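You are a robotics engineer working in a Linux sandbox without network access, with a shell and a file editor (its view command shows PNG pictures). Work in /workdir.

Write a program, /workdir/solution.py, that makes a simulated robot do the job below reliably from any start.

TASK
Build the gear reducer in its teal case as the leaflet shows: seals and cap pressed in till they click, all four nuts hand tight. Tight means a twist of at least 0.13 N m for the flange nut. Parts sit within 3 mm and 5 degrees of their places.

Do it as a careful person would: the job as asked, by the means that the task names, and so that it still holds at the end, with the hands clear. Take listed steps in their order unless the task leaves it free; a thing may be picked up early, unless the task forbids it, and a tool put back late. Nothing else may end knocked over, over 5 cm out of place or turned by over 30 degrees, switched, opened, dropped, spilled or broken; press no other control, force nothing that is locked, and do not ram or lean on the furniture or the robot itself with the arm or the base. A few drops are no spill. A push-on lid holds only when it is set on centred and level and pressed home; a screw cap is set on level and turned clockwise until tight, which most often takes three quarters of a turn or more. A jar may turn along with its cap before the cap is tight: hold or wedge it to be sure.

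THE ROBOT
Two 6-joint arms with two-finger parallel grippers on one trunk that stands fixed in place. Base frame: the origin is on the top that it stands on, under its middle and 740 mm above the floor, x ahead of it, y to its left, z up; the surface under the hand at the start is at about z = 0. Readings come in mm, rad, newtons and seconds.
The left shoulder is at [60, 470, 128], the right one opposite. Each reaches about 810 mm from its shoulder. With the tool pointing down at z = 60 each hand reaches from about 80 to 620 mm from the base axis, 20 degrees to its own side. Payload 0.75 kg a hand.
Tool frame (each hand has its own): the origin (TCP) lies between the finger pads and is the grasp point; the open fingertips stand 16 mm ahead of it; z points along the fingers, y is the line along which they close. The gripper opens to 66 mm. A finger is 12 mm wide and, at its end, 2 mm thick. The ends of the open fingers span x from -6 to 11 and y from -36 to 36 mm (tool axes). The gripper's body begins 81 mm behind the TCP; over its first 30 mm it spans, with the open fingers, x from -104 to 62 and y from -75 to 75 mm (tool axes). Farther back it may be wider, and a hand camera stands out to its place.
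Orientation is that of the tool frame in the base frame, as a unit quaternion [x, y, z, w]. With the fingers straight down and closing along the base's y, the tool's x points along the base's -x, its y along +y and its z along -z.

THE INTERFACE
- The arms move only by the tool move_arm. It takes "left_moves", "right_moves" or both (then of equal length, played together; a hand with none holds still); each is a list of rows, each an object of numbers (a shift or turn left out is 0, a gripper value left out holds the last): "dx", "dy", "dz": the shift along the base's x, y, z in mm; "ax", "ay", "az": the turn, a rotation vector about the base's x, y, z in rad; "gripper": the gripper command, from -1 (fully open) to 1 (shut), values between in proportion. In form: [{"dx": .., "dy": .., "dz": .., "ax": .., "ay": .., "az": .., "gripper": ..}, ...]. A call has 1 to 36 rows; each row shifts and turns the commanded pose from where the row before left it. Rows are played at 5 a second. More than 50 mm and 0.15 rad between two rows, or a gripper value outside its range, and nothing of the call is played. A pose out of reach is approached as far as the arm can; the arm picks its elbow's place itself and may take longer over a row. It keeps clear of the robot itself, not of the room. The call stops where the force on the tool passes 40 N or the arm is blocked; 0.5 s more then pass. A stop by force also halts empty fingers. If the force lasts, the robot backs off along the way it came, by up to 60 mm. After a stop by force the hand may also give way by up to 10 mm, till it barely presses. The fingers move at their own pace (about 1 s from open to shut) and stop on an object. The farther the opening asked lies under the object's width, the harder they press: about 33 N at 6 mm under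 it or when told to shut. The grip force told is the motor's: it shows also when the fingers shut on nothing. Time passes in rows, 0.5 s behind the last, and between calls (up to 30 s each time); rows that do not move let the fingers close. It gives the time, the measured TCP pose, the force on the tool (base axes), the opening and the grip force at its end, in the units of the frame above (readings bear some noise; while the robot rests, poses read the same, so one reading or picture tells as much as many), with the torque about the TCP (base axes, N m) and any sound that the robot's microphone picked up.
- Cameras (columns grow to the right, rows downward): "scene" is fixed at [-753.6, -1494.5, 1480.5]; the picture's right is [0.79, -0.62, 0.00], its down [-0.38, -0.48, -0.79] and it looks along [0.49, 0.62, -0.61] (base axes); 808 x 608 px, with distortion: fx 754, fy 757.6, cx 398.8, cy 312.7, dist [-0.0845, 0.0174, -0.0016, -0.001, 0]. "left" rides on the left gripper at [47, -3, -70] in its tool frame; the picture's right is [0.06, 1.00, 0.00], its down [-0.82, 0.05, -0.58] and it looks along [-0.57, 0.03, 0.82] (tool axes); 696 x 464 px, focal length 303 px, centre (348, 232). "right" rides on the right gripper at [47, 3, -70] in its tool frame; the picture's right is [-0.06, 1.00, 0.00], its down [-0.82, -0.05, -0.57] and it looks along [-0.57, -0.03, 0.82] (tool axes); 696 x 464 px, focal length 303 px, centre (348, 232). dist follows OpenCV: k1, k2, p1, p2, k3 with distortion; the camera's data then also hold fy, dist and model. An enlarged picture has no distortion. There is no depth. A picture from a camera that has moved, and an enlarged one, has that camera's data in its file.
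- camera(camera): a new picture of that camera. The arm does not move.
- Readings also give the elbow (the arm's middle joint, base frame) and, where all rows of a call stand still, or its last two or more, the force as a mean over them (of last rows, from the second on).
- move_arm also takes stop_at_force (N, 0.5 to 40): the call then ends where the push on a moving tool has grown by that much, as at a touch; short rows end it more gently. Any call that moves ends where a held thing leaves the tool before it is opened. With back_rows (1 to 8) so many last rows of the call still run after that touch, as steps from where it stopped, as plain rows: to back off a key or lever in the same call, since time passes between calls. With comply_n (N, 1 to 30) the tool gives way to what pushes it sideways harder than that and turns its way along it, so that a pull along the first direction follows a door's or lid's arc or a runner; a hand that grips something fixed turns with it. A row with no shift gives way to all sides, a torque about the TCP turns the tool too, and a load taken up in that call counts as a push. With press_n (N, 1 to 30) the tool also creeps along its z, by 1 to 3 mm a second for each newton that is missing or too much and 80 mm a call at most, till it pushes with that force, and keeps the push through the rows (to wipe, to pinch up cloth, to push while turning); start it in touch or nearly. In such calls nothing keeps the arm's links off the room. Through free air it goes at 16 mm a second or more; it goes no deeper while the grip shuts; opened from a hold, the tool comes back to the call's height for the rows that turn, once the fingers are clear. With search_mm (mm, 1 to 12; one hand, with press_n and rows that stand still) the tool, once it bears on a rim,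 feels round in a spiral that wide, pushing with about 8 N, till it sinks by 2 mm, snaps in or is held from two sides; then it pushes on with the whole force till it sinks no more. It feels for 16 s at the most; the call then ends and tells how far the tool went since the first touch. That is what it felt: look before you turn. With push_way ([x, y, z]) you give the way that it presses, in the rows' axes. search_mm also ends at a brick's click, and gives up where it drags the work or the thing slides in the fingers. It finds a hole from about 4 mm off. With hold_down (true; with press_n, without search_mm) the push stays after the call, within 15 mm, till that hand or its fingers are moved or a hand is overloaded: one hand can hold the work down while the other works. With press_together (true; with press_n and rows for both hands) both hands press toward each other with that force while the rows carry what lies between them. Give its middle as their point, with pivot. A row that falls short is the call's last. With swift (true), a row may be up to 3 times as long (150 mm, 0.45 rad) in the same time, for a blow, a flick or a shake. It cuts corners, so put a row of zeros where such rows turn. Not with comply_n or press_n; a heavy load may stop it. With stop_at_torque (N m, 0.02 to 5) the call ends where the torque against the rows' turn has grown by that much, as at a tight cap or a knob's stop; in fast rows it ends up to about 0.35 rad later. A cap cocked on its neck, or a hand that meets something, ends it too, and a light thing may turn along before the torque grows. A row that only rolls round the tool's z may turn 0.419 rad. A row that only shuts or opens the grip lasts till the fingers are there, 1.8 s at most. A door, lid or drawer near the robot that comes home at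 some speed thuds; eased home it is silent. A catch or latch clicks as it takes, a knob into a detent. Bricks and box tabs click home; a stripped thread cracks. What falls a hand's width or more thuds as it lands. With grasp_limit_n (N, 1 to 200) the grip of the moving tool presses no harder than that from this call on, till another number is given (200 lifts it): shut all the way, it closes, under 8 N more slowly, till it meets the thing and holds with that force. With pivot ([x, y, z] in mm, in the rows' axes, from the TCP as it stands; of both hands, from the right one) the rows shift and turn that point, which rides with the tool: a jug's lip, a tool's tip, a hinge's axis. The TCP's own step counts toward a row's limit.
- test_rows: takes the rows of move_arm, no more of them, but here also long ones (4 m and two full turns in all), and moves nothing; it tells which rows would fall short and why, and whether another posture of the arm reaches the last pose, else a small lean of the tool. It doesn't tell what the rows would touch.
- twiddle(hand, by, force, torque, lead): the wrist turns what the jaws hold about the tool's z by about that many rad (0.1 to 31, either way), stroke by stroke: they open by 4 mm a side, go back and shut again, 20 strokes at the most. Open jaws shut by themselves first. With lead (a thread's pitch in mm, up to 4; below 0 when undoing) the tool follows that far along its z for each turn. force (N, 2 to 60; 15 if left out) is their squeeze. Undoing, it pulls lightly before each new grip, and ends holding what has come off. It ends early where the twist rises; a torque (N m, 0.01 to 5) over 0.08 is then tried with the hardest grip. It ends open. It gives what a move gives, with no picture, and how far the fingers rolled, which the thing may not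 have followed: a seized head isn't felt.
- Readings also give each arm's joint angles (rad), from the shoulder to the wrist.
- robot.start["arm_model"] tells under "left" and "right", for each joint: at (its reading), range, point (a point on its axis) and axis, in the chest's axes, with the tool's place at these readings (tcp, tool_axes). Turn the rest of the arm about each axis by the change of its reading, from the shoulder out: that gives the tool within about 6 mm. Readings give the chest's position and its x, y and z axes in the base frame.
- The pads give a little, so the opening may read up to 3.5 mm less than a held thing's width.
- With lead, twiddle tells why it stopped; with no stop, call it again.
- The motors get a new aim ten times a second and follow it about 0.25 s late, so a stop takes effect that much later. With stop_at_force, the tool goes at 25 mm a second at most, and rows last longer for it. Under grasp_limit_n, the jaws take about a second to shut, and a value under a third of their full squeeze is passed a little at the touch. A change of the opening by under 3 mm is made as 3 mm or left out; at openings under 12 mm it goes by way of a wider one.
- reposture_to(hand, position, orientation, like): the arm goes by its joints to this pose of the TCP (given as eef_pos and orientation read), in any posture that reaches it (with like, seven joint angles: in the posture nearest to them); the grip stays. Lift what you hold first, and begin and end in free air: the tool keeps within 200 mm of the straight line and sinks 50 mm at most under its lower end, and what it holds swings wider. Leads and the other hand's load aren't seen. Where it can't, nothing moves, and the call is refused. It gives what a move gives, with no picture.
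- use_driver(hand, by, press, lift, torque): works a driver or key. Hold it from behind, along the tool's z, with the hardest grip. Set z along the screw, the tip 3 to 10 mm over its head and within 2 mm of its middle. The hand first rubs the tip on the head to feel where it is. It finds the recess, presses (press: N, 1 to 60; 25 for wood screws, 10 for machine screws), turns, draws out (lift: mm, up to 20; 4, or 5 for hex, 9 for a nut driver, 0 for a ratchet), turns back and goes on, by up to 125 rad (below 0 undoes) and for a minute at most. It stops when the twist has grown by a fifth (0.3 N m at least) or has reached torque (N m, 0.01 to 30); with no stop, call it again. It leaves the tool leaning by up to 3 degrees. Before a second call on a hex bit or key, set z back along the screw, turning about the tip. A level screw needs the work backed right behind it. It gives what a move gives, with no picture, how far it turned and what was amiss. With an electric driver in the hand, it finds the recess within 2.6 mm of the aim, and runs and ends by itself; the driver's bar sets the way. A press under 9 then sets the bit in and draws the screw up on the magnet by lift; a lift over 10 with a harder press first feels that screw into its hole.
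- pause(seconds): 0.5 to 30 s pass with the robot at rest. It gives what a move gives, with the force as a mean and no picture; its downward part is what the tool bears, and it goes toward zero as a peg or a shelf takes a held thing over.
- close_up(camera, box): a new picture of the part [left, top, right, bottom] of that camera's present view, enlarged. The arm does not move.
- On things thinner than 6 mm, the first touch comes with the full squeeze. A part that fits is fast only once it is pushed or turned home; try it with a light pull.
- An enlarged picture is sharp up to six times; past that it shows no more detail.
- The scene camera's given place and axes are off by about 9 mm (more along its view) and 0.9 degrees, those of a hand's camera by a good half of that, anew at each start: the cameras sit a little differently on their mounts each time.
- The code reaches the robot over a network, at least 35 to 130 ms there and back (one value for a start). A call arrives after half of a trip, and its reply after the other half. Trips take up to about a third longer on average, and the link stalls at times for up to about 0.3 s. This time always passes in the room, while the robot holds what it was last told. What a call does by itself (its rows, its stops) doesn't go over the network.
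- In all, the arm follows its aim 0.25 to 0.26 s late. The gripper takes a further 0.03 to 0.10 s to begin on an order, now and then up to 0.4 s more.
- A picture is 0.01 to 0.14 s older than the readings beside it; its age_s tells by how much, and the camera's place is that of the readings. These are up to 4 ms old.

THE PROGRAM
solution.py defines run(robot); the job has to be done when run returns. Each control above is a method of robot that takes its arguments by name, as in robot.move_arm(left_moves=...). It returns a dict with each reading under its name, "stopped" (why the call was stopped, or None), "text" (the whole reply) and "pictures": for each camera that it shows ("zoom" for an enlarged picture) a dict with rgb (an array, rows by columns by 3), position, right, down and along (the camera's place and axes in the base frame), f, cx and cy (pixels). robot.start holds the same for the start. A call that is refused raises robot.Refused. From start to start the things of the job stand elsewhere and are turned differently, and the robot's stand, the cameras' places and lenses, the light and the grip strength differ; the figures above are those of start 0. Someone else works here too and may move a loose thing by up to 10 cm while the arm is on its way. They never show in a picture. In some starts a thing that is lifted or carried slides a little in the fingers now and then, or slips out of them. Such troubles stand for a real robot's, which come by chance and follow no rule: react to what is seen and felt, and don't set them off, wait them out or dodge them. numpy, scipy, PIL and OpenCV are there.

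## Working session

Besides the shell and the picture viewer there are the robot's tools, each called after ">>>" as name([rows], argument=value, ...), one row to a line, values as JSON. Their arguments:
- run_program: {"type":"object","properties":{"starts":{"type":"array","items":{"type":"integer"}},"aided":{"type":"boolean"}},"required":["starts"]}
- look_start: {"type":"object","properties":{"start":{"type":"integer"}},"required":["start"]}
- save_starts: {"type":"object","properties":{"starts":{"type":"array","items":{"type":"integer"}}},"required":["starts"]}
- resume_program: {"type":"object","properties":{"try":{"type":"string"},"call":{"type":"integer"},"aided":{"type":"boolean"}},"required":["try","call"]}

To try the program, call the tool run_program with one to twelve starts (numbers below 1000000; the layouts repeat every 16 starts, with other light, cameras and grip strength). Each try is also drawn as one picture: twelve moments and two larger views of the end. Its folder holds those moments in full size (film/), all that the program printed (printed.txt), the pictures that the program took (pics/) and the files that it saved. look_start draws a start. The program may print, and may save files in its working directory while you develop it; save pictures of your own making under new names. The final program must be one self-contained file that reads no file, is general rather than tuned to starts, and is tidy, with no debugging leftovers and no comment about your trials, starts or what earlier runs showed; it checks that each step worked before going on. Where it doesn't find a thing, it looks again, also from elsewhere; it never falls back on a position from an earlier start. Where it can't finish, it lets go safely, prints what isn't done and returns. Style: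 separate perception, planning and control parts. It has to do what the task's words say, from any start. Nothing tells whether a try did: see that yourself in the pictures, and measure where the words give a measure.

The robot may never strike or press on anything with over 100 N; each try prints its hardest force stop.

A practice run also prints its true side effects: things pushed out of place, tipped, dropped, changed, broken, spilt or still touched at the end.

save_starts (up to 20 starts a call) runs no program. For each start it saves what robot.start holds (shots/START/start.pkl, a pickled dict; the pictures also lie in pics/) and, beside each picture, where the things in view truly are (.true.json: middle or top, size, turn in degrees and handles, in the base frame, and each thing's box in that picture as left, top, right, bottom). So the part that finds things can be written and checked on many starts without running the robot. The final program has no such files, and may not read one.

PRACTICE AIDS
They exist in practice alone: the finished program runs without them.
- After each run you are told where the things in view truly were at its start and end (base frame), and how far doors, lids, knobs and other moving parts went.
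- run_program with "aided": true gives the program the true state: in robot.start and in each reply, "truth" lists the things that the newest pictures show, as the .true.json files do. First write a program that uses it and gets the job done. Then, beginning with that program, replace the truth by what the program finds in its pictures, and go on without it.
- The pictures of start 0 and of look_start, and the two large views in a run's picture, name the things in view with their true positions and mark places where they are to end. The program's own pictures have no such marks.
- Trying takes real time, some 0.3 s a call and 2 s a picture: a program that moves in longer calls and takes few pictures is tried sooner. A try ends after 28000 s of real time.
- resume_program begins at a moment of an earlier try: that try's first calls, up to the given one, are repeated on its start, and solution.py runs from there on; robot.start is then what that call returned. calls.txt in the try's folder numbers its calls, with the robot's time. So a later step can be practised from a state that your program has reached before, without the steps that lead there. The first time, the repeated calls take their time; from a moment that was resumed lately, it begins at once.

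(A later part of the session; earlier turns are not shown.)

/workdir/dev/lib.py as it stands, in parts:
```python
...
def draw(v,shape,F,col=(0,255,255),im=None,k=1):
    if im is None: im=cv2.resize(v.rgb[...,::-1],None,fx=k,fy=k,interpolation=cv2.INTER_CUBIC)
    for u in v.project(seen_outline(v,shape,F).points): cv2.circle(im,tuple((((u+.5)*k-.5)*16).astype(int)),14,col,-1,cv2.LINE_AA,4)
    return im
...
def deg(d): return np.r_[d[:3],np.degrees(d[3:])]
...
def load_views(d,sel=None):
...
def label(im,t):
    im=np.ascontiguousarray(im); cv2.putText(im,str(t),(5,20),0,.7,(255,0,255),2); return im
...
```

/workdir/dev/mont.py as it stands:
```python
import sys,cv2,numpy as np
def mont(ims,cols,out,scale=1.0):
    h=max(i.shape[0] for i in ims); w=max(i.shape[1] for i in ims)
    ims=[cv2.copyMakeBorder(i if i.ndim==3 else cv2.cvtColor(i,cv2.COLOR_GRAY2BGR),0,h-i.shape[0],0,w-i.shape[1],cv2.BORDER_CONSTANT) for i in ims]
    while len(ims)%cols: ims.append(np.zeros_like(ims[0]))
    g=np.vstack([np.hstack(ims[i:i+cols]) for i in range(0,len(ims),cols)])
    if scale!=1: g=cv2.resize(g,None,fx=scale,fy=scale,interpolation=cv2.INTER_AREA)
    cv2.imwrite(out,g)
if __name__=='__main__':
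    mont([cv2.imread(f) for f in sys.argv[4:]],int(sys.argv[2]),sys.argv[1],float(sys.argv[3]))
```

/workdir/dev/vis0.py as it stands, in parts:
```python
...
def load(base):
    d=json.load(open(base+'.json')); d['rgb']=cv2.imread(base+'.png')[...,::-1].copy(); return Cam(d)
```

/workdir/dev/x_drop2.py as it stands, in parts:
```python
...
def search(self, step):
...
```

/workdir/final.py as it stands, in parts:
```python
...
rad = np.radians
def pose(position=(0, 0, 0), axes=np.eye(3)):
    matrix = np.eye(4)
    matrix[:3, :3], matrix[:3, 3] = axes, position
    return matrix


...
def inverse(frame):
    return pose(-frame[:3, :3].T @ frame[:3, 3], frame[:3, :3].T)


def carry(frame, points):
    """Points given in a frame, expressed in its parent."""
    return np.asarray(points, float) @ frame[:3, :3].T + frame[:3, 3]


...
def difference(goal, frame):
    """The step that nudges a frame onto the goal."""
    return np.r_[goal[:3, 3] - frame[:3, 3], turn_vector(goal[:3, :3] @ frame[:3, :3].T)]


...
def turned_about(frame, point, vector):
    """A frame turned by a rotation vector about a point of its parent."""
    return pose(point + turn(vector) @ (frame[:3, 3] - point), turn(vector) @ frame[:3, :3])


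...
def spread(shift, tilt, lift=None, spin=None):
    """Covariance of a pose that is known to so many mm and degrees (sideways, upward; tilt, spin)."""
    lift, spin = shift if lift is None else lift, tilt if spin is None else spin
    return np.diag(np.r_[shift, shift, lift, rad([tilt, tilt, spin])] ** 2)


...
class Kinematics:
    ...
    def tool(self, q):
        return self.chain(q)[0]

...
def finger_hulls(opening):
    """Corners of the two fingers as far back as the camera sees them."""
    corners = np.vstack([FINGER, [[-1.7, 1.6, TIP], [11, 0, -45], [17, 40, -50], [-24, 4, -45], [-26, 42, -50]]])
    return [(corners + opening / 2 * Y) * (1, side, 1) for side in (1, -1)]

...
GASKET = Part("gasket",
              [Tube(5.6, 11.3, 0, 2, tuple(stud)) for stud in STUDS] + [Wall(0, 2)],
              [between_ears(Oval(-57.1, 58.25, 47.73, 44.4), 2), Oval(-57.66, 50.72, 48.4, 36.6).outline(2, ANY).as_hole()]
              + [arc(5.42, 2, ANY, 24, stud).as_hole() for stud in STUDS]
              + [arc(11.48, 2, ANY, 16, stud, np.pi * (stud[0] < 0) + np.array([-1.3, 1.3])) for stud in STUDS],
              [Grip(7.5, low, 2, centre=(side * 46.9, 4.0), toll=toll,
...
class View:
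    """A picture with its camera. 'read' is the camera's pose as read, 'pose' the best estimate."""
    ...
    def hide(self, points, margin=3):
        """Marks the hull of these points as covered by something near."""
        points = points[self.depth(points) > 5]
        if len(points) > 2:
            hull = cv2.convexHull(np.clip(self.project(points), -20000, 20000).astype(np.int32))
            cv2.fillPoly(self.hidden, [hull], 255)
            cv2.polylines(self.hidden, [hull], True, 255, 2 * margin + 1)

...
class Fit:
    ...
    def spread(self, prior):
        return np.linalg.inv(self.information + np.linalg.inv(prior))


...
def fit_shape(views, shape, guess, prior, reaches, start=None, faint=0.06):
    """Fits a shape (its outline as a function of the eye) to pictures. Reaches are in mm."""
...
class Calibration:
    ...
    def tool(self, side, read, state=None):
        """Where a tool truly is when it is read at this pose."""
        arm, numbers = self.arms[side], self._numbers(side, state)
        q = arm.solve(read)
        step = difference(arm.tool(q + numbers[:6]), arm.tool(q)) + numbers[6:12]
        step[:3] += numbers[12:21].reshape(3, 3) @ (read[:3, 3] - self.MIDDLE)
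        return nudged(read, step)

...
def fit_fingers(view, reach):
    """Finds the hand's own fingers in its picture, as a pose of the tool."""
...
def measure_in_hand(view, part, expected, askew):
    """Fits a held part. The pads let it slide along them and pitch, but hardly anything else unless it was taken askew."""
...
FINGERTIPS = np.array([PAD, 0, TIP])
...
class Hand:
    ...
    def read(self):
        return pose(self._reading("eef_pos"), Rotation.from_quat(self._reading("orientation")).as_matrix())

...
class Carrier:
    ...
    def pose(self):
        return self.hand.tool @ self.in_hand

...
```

```bash
cd /workdir; sed -n 60,200p src/k_hand.py
```

```text
    def __init__(self, link, side, calibration):
        self.link, self.side, self.calibration = link, side, calibration
        self.arm = calibration.arms[side]
        self.lose_course()
        self.unloaded = 0.0         # the highest upward force read in free air hereabouts
        self.camera = View(link.readings["pictures"][side], side, self.read, self.opening)

    def _reading(self, name):
        return self.link.readings[f"{self.side}_{name}"]

    @property
    def read(self):
        return pose(self._reading("eef_pos"), Rotation.from_quat(self._reading("orientation")).as_matrix())

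    @property
    def tool(self):
        return self.calibration.tool(self.side, self.read)

    @property
    def opening(self):
        return self._reading("gripper_width")

    @property
    def force(self):
        return np.array(self._reading("wrist_force"))

    @property
    def torque(self):
        return np.array(self._reading("torque"))

    @property
    def squeeze(self):
        return self._reading("gripper_force")

    # ---- pictures

    def _view(self, picture):
        return self.calibration.place(View(picture, self.side, self.read, self.opening))

    def look(self, points=None):
        """A picture, enlarged to hold these points if any are given."""
        if points is None:
            return self._view(self.link.picture(self.side))
        camera, size = self.camera, np.array(self.camera.rgb.shape[1::-1])
        camera.pose = self.tool @ self.calibration.mount(camera)
        pixels = np.clip(camera.project(points), 0, size)
        half = size / 2 * np.clip((np.ptp(pixels, axis=0) / size).max(), 1 / 6, 1)
        middle = np.clip((pixels.min(0) + pixels.max(0)) / 2, half, size - half)
        return self._view(self.link.picture(self.side, [int(edge) for edge in np.r_[middle - half, middle + half]]))

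    def look_wide(self):
        """All that lies under and ahead of the hand, enlarged twice."""
        height, width = self.camera.rgb.shape[:2]
        return self._view(side_by_side(*(self.link.picture(self.side, [left, 0, left + width // 2, height // 2])
                                         for left in (0, width // 2))))

    # ---- where the joints rest, their scatter apart

    def lose_course(self):
        self.course, self.doubt = self.arm.solve(self.read), np.full(6, 0.02 ** 2)
        self.bearing = np.zeros(6)      # the way that each joint last moved
        self.sag = np.zeros(6)          # how far each joint's command lies beyond it, play apart

    def correct_course(self):
        """A Kalman step with the readings of a hand that touches nothing."""
        surprise = self.arm.solve(self.read) - self.course
        doubt = np.maximum(self.doubt, surprise ** 2 - 4 * SCATTER ** 2)
        gain = doubt / (doubt + SCATTER ** 2)
        self.course, self.doubt = self.course + gain * surprise, doubt * (1 - gain)
        self.sag = np.clip(self.sag - gain * surprise, -0.08, 0.08)

    @property
    def aim(self):
        """Where the tool would rest if it touched nothing."""
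        return self.calibration.tool(self.side, self.arm.tool(self.course))

    # ---- motions

    def _joint_path(self, goals, pace, point):
        """Joint angles, row by row, along straight legs. A wide turn follows the joints' own way."""
        path, start = [], self.arm.tool(self.course)
        for goal in goals:
            end = self.calibration.reading_for(self.side, goal)
            q_start, q_end = self.arm.solve(start), self.arm.solve(end)
            step, roll = difference(end, start), abs(q_end - q_start)[5]
            count = int(np.ceil(max(length(step[:3]) / pace, max(length(step[3:]), roll) / 0.135, 1e-6)))
            for share in np.arange(1, count + 1) / count:
                tool = nudged(start, share * step)
                if max(length(step[3:]), roll) > 0.6:
                    tool[:3, :3] = self.arm.tool(q_start + share * (q_end - q_start))[:3, :3]
                path.append(self.arm.solve(within_reach(self.arm, tool, 5, point)))
            start = end
        return path

    def _rows(self, path, point):
        """Rows that lead the joints along a path, taking up their play where they turn back."""
        now, bearing, moving = self.course, self.bearing, np.zeros(6, bool)
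        rows, command = [], self.arm.tool(now + self.sag + bearing * joint_play(self.arm, now))
        for q in path:
            going = np.ones(6, bool)
            for joint in (1, 2, 3, 0, 4, 5):
                step = q[joint] - now[joint]
                going[joint] = abs(step) > STICKING[joint] or moving[joint] and step * bearing[joint] > 0
                if not going[joint]:
                    q = self.arm.with_joints_held(q, now, ~going, point)
            bearing = np.where(going, np.sign(q - now), bearing)
            now, moving, last = q, moving | going, command
            command = self.arm.tool(now + self.sag + bearing * joint_play(self.arm, now))
            step = difference(command, last)
            count = int(np.ceil(max(length(step[:3]) / 49.5, length(step[3:]) / 0.148, 1e-6)))
            rows += [dict(zip(ROW_KEYS, map(float, step / count))) for _ in range(count)]
        self.doubt = self.doubt + (0.025 * length(now - self.course)) ** 2 + (0.25 * SCATTER) ** 2
        self.doubt += (0.15 * (bearing - self.bearing) * joint_play(self.arm, now)) ** 2
        self.course, self.bearing = now, bearing
        return rows

    def play(self, rows, **options):
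        """Plays rows. Gives why they were stopped, or None."""
        for first in range(0, len(rows), 36):
            stopped = self.link.move(**{f"{self.side}_moves": rows[first:first + 36]}, **options)
            if stopped:
                self.lose_course()
                if "left the tool" in stopped:
                    raise Slipped(f"the {self.side} hand has lost its part")
                return stopped
        return None

    def move(self, *goals, point=FINGERTIPS, pace=45.0, opening=None, touch=False, **options):
        """Moves through the goals. 'point' rides on the tool and is kept on its course most exactly."""
        rows = self._rows(self._joint_path(goals, pace, point), point) + [{"dz": 0.0}] * 2
        if opening is not None:
            rows[0]["gripper"] = self._grip_value(opening)
        stopped = self.play(rows, **options)
        if stopped and "robot's body" in stopped and length((goals[-1] - self.tool)[:3, 3]) > 3:
            self.arm.barred.append(goals[-1])
        if not (stopped or touch):
            self.correct_course()
            self.unloaded = max(self.unloaded, self.force[2])
        return stopped
```

```bash
cd /workdir; grep -n "PLAN gasket" runs/065_start1044/notes.txt runs/058_start1028/notes.txt; cat > dev/t_g60.py <<'EOF'
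exec(open('/workdir/dev/lib.py').read())
import re,os
def ref_in_hand(d):
    L=open(f'/workdir/runs/{d}/notes.txt').read().split('CHECKPOINT gasket')[1]
    n=int(re.search(r' p(\d+) in hand',L).group(1)); best=None
    with open(f'/workdir/runs/{d}/fits.pkl','rb') as f:
        while True:
            try: e=pickle.load(f)
            except EOFError: break
            if e[0]==n and best is None: best=e[4]
    v=load_views(d,lambda e:e['n']==n)[0]
    return inverse(v.tool)@best, inverse(v.pose)@v.tool
def pic(run,name,opening=7.4):
    j=json.load(open(f'/workdir/runs/{run}/pics/{name}.json')); j['rgb']=cv2.imread(f'/workdir/runs/{run}/pics/{name}.png')[...,::-1].copy()
    return View(j,'left',None,opening)
def placed(v,M):
    v.tool=v.pose@M; v.hidden[:]=0
    for c in finger_hulls(v.opening): v.hide(carry(v.tool,c),int(v.f/60))
    return v
if __name__=='__main__':
    H,M=ref_in_hand('065_start1044'); run='067_start1060'
    v=pic(run,'435_right'); 
    v=placed(pic(run,'453_left'),M); fit=fit_fingers(v,8); print('fingers',fit.share,deg(difference(fit.pose,v.tool))); M=inverse(v.pose)@fit.pose
    pickle.dump((H,M),open('/tmp/g60.pkl','wb'))
    ims=[]; H0=None
    for n in (450,452,456,460,463,467,471,474,477,481,486,489,493,497):
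        v=placed(pic(run,f'{n}_zoom'),M); t=time.time()
        fit=measure_in_hand(v,GASKET,v.tool@H,True); new=inverse(v.tool)@fit.pose
        moved=np.linalg.norm(carry(fit.pose-v.tool@H,GASKET.hull),axis=1).max()
        H0=new if H0 is None else H0
        print(n,round(fit.share,2),fit.matched,round(moved,1),deg(difference(new,H0)),v.eye,round(time.time()-t,1),flush=True)
        if fit.share>(0.35 if moved<3 else 0.52) or n==450: H=new
        v.rgb=np.clip(255*(v.rgb/255.)**0.55,0,255).astype(np.uint8)
        ims.append(label(draw(v,GASKET,fit.pose),n))
    cv2.imwrite('/workdir/pics/a.png',np.vstack([np.hstack(r) for r in ([ims[0],ims[9]],[ims[10],ims[11]],[ims[12],ims[13]])]))
EOF
python dev/t_g60.py
```

```text
runs/065_start1044/notes.txt:199: 745  484 c364 p131 PLAN gasket [310.7  357.43  10.83] left 0 [  8.     0.   -97.25 -97.25] 23 True
runs/058_start1028/notes.txt:217: 593  529 c392 p135 PLAN gasket [309.47 356.8   10.78] left 0 [  8.     0.   -97.25 -97.25] 24 True
fingers 0.7368421052631579 [ 4.86 -1.7   4.36  0.   -0.12 -0.06]
450 0.58 38 8.4 [0. 0. 0. 0. 0. 0.] [267.9 409.3 115.3] 0.5
452 0.53 36 1.1 [ 0.15 -0.03  0.69  0.23  0.11 -0.07] [364.6  35.1 225.7] 0.5
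456 0.58 31 7.5 [-2.09 -0.49 -5.09 -0.55 -0.02  0.2 ] [363.5  38.7 197. ] 0.5
460 0.53 49 19.6 [ 0.46  1.94 12.74 -0.01 -0.85 -0.04] [366.2  39.6 183.2] 0.5
463 0.55 52 7.3 [ 7.54  2.19 14.11  0.04 -0.74 -0.02] [364.6  35.2 185.8] 0.5
467 0.55 52 1.9 [ 6.97  2.04 13.85  0.23 -1.44  0.14] [369.3  35.  184.2] 0.5
471 0.53 50 1.0 [ 6.49  2.   13.62  0.49 -1.7   0.16] [366.5  37.1 182. ] 0.5
474 0.56 53 1.4 [ 7.36  1.98 13.64  0.42 -2.3   0.07] [368.9  32.4 177.3] 0.5
477 0.53 50 0.9 [ 6.98  2.06 13.7   0.35 -2.63  0.26] [369.1  32.  180.8] 0.5
481 0.55 53 1.2 [ 6.32  1.87 13.27  0.72 -2.53  0.19] [369.6  25.8 175.5] 0.5
486 0.39 37 1.9 [ 6.74  1.94 12.88  0.83 -2.69  1.06] [369.4  29.9 180.9] 0.5
489 0.43 45 10.4 [ 8.15  3.16 20.93  1.16 -1.63  1.54] [368.7  27.6 186.5] 0.5
493 0.41 39 1.6 [ 6.94  1.85 13.24  0.29 -2.25  1.15] [375.3  32.8 179.7] 0.5
497 0.39 38 1.0 [ 7.15  1.44 13.46  0.36 -2.67  1.17] [372.7  35.  178.3] 0.5
```

View /workdir/pics/a.png

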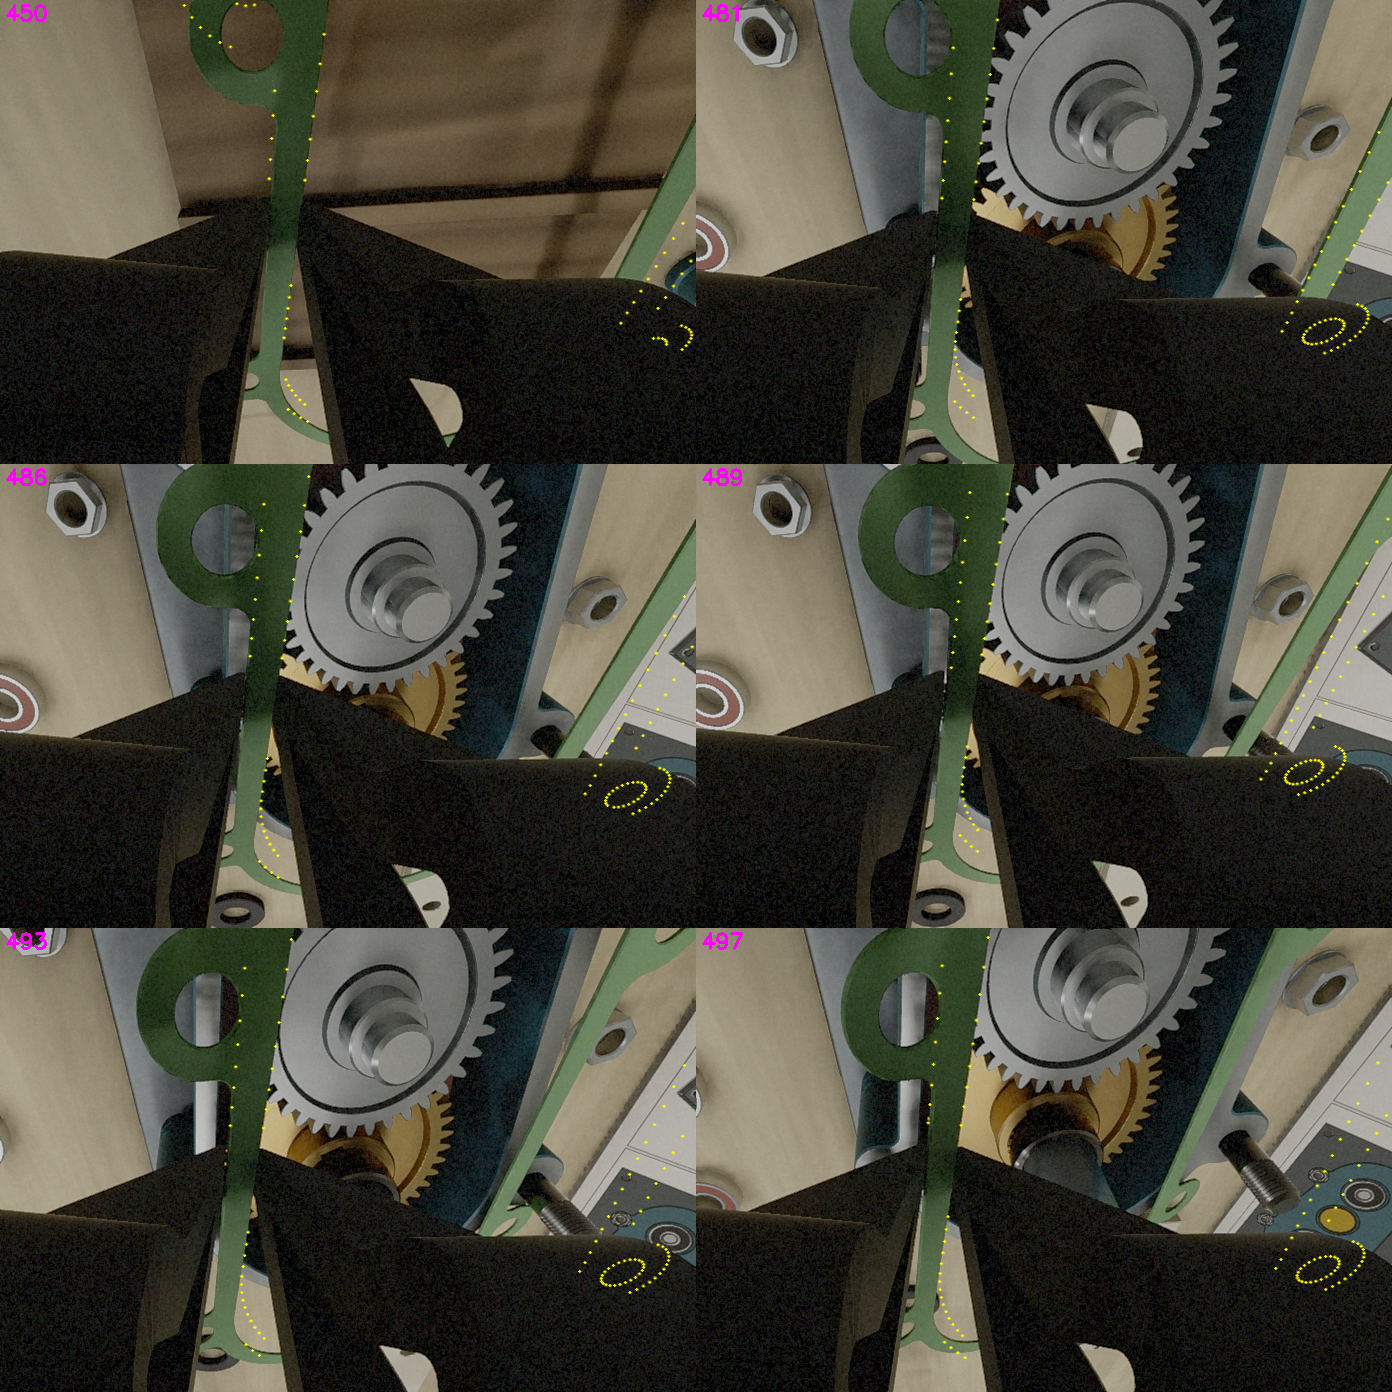

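```bash
cd /workdir; cat > dev/t_g61.py <<'EOF'
__name__='x'; exec(open('/workdir/dev/t_g60.py').read())
H,M=pickle.load(open('/tmp/g60.pkl','rb')); run='067_start1060'
v=placed(pic(run,'452_zoom'),M)
fits=[fit_shape(v,GASKET,v.tool@pose([dx,0,dz])@H,spread(3,2),(3,2,*GASKET.reaches)) for dx in (-12,-8,-4,0,4,8) for dz in (-6,-3,0,3)]
for f in sorted(fits,key=lambda f:-f.merit)[:5]: print(round(f.share,2),f.matched,deg(difference(inverse(v.tool)@f.pose,H)))
H=inverse(v.tool)@max(fits,key=lambda f:f.merit).pose; H0=H; pickle.dump((H,M),open('/tmp/g61.pkl','wb'))
print('pads',carry(inverse(H),FINGERTIPS))
ims=[]
for n in (450,452,456,460,463,467,471,474,477,481,486,489,493,497):
    v=placed(pic(run,f'{n}_zoom'),M); t=time.time()
    fit=measure_in_hand(v,GASKET,v.tool@H,True); new=inverse(v.tool)@fit.pose
    moved=np.linalg.norm(carry(fit.pose-v.tool@H,GASKET.hull),axis=1).max()
    print(n,round(fit.share,2),fit.matched,round(moved,1),deg(difference(new,H0)),v.eye,round(time.time()-t,1),flush=True)
    if fit.share>(0.35 if moved<3 else 0.52): H=new
    v.rgb=np.clip(255*(v.rgb/255.)**0.55,0,255).astype(np.uint8); v.rgb[v.hidden>0,0]=70
    ims.append(label(draw(v,GASKET,fit.pose),n))
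cv2.imwrite('/workdir/pics/a.png',np.vstack([np.hstack(r) for r in ([ims[0],ims[3]],[ims[10],ims[12]])]))
EOF
python dev/t_g61.py; grep -n "def finger_hulls" -B3 -A22 src/*.py | cut -d- -f3- | cut -c1-170
```

```text
0.66 33 [ 5.12 -1.52 -6.33 -0.32  0.27 -0.44]
0.57 42 [-2.63 -0.17  0.78  0.19 -0.06  0.4 ]
0.59 32 [ 4.5  -1.25 -4.17 -0.23 -0.56 -0.34]
0.54 37 [-1.02 -0.58  1.68  0.15 -1.44 -0.26]
0.53 36 [-0.98 -0.59  1.15 -0.33 -1.34 -0.22]
pads [-46.38  -3.42  -9.17]
450 0.72 36 3.0 [-0.87  0.03 -1.41 -1.07  0.46  0.05] [267.9 409.3 115.3] 0.1
452 0.67 33 3.0 [ 0.59  0.   -0.25 -0.21 -0.16  0.07] [364.6  35.1 225.7] 0.1
456 0.64 30 1.9 [ 0.46  0.12 -1.04 -0.98  0.15  0.31] [363.5  38.7 197. ] 0.1
460 0.67 31 2.6 [ 0.13  0.06 -2.34 -1.81  0.64  0.34] [366.2  39.6 183.2] 0.1
463 0.72 33 1.5 [ 0.43 -0.11 -2.46 -0.94  0.94  0.17] [364.6  35.2 185.8] 0.1
467 0.64 28 1.0 [ 1.19 -0.1  -2.82 -0.84  0.81  0.16] [369.3  35.  184.2] 0.1
471 0.77 34 1.5 [ 0.7  -0.18 -3.33 -0.96  1.33  0.09] [366.5  37.1 182. ] 0.1
474 0.65 28 1.5 [ 0.79 -0.17 -3.4  -1.05  0.65  0.2 ] [368.9  32.4 177.3] 0.1
477 0.64 27 0.5 [ 1.01 -0.19 -3.67 -0.87  0.65  0.12] [369.1  32.  180.8] 0.1
481 0.66 25 1.3 [ 1.68 -0.3  -4.51 -0.87  0.8  -0.01] [369.6  25.8 175.5] 0.1
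486 0.61 31 19.2 [-1.1  -0.63 -7.27 -1.68 10.67 -0.01] [369.4  29.9 180.9] 0.5
489 0.58 30 3.0 [-1.56 -0.91 -8.18 -2.56 11.81  0.3 ] [368.7  27.6 186.5] 0.5
493 0.62 20 17.3 [-0.28 -0.8  -7.12 -2.62  2.55  0.98] [375.3  32.8 179.7] 0.3
497 0.64 21 1.3 [ 0.31 -1.09 -6.5  -2.79  2.45  1.24] [372.7  35.  178.3] 0.1
    return Outline.join(pieces)


src/d_shapes.py:66:def finger_hulls(opening):
    """Corners of the two fingers as far back as the camera sees them."""
    corners = np.vstack([FINGER, [[-1.7, 1.6, TIP], [11, 0, -45], [17, 40, -50], [-24, 4, -45], [-26, 42, -50]]])
    return [(corners + opening / 2 * Y) * (1, side, 1) for side in (1, -1)]
```

View /workdir/pics/a.png

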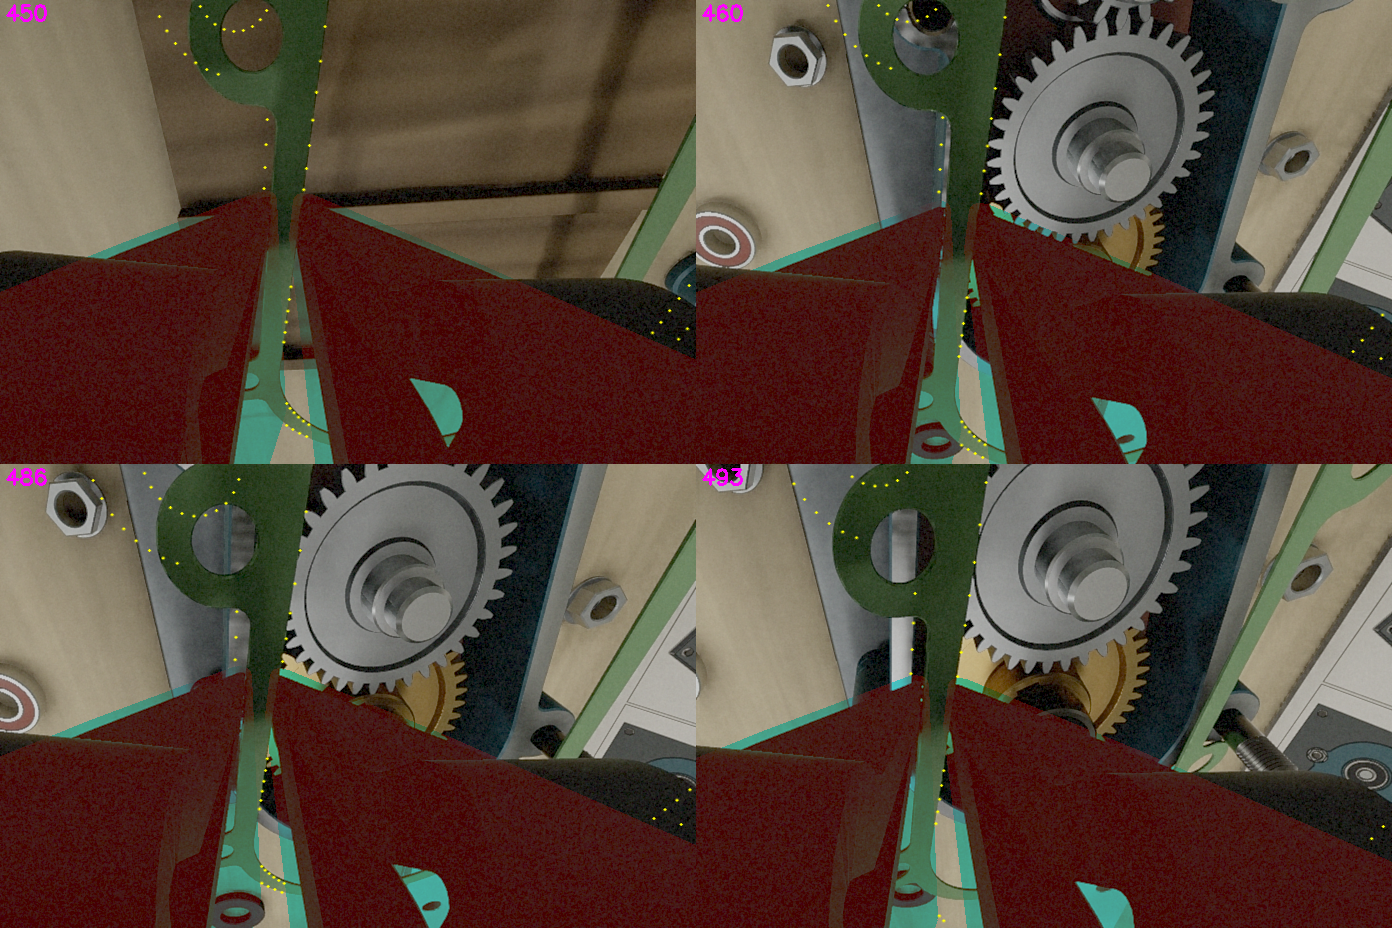

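```bash
cd /workdir; cat > dev/t_g62.py <<'EOF'
__name__='x'; exec(open('/workdir/dev/t_g60.py').read())
H,M=pickle.load(open('/tmp/g60.pkl','rb')); run='067_start1060'
print('ref pads',carry(inverse(H),FINGERTIPS)); ims=[]
for n in (450,460,486,493):
    v=placed(pic(run,f'{n}_zoom'),M); pads=carry(v.tool,FINGERTIPS-3*Z)
    E=v.tool@H
    fits=[fit_shape(v,GASKET,turned_about(v.tool@pose([dx,0,dz])@H,pads,rad(r)*E[:3,1]),spread(3,2),(3,2,*GASKET.reaches)) for dx in (-8,-4,0,4) for dz in (-3,0,3) for r in (-30,-22,-15,-10,-5,0,5,10,15,22,30)]
    for f in sorted(fits,key=lambda f:-f.merit)[:3]: print(n,round(f.share,2),f.matched,deg(difference(inverse(v.tool)@f.pose,H)),carry(inverse(f.pose)@v.tool,FINGERTIPS))
    fit=max(fits,key=lambda f:f.merit)
    v.rgb=np.clip(255*(v.rgb/255.)**0.55,0,255).astype(np.uint8)
    ims.append(label(draw(v,GASKET,fit.pose),n))
cv2.imwrite('/workdir/pics/a.png',np.vstack([np.hstack(ims[:2]),np.hstack(ims[2:])]))
EOF
python dev/t_g62.py
```

```text
ref pads [-46.97   2.35  -3.89]
450 0.67 45 [-3.65  0.03 -2.95 -5.47  0.06  1.26] [-47.11   5.2   -2.73]
450 0.65 45 [-3.61  0.07 -1.58 -4.36 -0.3   1.16] [-46.96   5.32  -2.3 ]
450 0.62 45 [-2.69 -0.83 -1.85 -0.39  0.68 -0.67] [-45.81   5.11  -5.88]
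460 0.65 49 [ 4.79 -1.35  0.07  5.27 -1.31 -0.94] [-45.76  -2.33  -7.57]
460 0.52 65 [ 5.75 -6.15 24.68 28.76 -3.63 -3.04] [-46.19  -1.42  -1.32]
460 0.6 40 [-3.65  0.12 -1.72 -4.69  0.02  1.16] [-47.03   5.37  -2.16]
486 0.51 65 [ 7.34 -7.36 26.19 29.4  -2.89 -4.48] [-46.17  -1.72   0.1 ]
486 0.42 56 [ 1.92 -6.9  26.47 28.61 -3.95 -3.81] [-45.69   3.04   0.35]
486 0.48 43 [-8.25 -0.16  7.91  4.17  0.23  0.47] [-45.8   10.71  -0.59]
493 0.63 26 [ 3.02 -1.52 -7.81 -5.17  0.64  1.24] [-46.89  -2.31  -6.86]
493 0.51 29 [-7.92 -1.7  -6.93 -4.62  0.88  0.93] [-45.28   8.65  -8.21]
493 0.38 50 [-2.1  -7.32 25.62 29.57 -3.63 -3.58] [-44.22   6.62  -1.18]
```

View /workdir/pics/a.png

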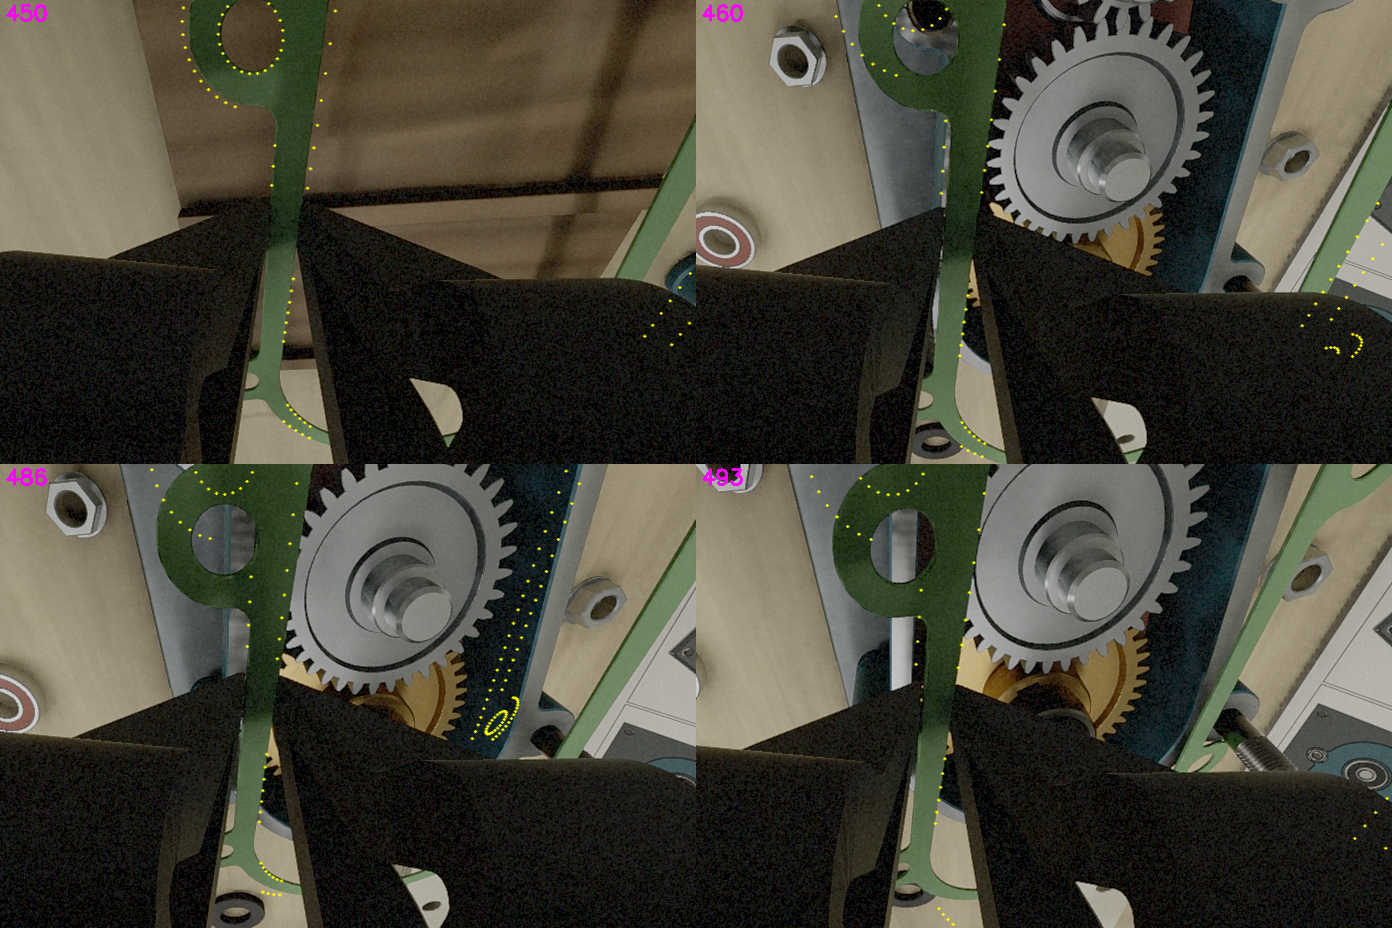

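```bash
cd /workdir; cat > dev/t_g63.py <<'EOF'
__name__='x'; exec(open('/workdir/dev/t_g60.py').read())
ims=[]
for d in ('065_start1044','058_start1028'):
    H,M=ref_in_hand(d)
    L=open(f'/workdir/runs/{d}/notes.txt').read().split('CHECKPOINT gasket')[1].split('CHECKPOINT cover')[0]
    print([l[20:60] for l in L.split('\n') if 'in hand' in l][:4]); print(M)
    ns=[int(x) for x in re.findall(r' p(\d+) in hand',L)]
    for v in load_views(d,lambda e:e['n'] in (ns[0],ns[3])):
        print(v.f,v.centre)
        v.rgb=np.clip(255*(v.rgb/255.)**0.55,0,255).astype(np.uint8)
        ims.append(label(draw(v,GASKET,v.tool@H),d))
print(pickle.load(open('/tmp/g60.pkl','rb'))[1])
cv2.imwrite('/workdir/pics/a.png',np.vstack([np.hstack(ims[:2]),np.hstack(ims[2:])]))
for n in ('450_zoom','460_zoom','453_left'): print(open(f'/workdir/runs/067_start1060/pics/{n}.json').read())
EOF
python dev/t_g63.py
```

```text
['in hand 0.73 63 [-0.94 -0.19  0.05 -0.48', 'in hand 0.57 50 [ 0.11  0.11  0.54  0.33', 'in hand 0.67 60 [ 0.64 -0.11  0.46  0.19', 'in hand 0.58 49 [-1.   -0.12  0.1  -0.28']
[[ 0.06  1.   -0.01 -1.19]
 [-0.81  0.05 -0.58 -8.29]
 [-0.58  0.04  0.82 82.17]
 [ 0.    0.    0.    1.  ]]
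391.6 [245.8 300.1]
392.3 [245.  300.7]
['in hand 0.59 72 [ 0.44 -0.61 -0.49 -0.54', 'in hand 0.63 78 [-0.03 -0.11  0.61  0.31', 'in hand 0.7 88 [ 0.15  0.02  0.05 -0.39 ', 'in hand 0.68 83 [-0.12 -0.17  0.03 -0.1 ']
[[ 0.06  1.    0.   -1.  ]
 [-0.82  0.05 -0.58  0.32]
 [-0.58  0.03  0.82 81.34]
 [ 0.    0.    0.    1.  ]]
369.0 [271.8 282.8]
368.3 [272.6 282.3]
[[ 0.06  1.   -0.    4.09]
 [-0.81  0.05 -0.58 -4.62]
 [-0.58  0.04  0.82 80.1 ]
 [ 0.    0.    0.    1.  ]]
{"position": [267.9, 409.3, 115.3], "right": [0.9941, -0.1047, -0.0291], "down": [-0.0641, -0.7818, 0.6203], "along": [-0.0877, -0.6147, -0.7838], "f": 374.2, "cx": 265.8, "cy": 286.8, "age_s": 0.02}
{"position": [366.2, 39.6, 183.2], "right": [0.9936, -0.1086, 0.0283], "down": [-0.1025, -0.7755, 0.623], "along": [-0.0457, -0.6219, -0.7818], "f": 393.1, "cx": 244.1, "cy": 301.3, "age_s": 0.031}
{"position": [364.6, 35.1, 225.7], "right": [0.9941, -0.0844, 0.0686], "down": [-0.1085, -0.7267, 0.6783], "along": [-0.0074, -0.6817, -0.7316], "f": 302.7, "cx": 348.0, "cy": 232.0, "age_s": 0.042}
```

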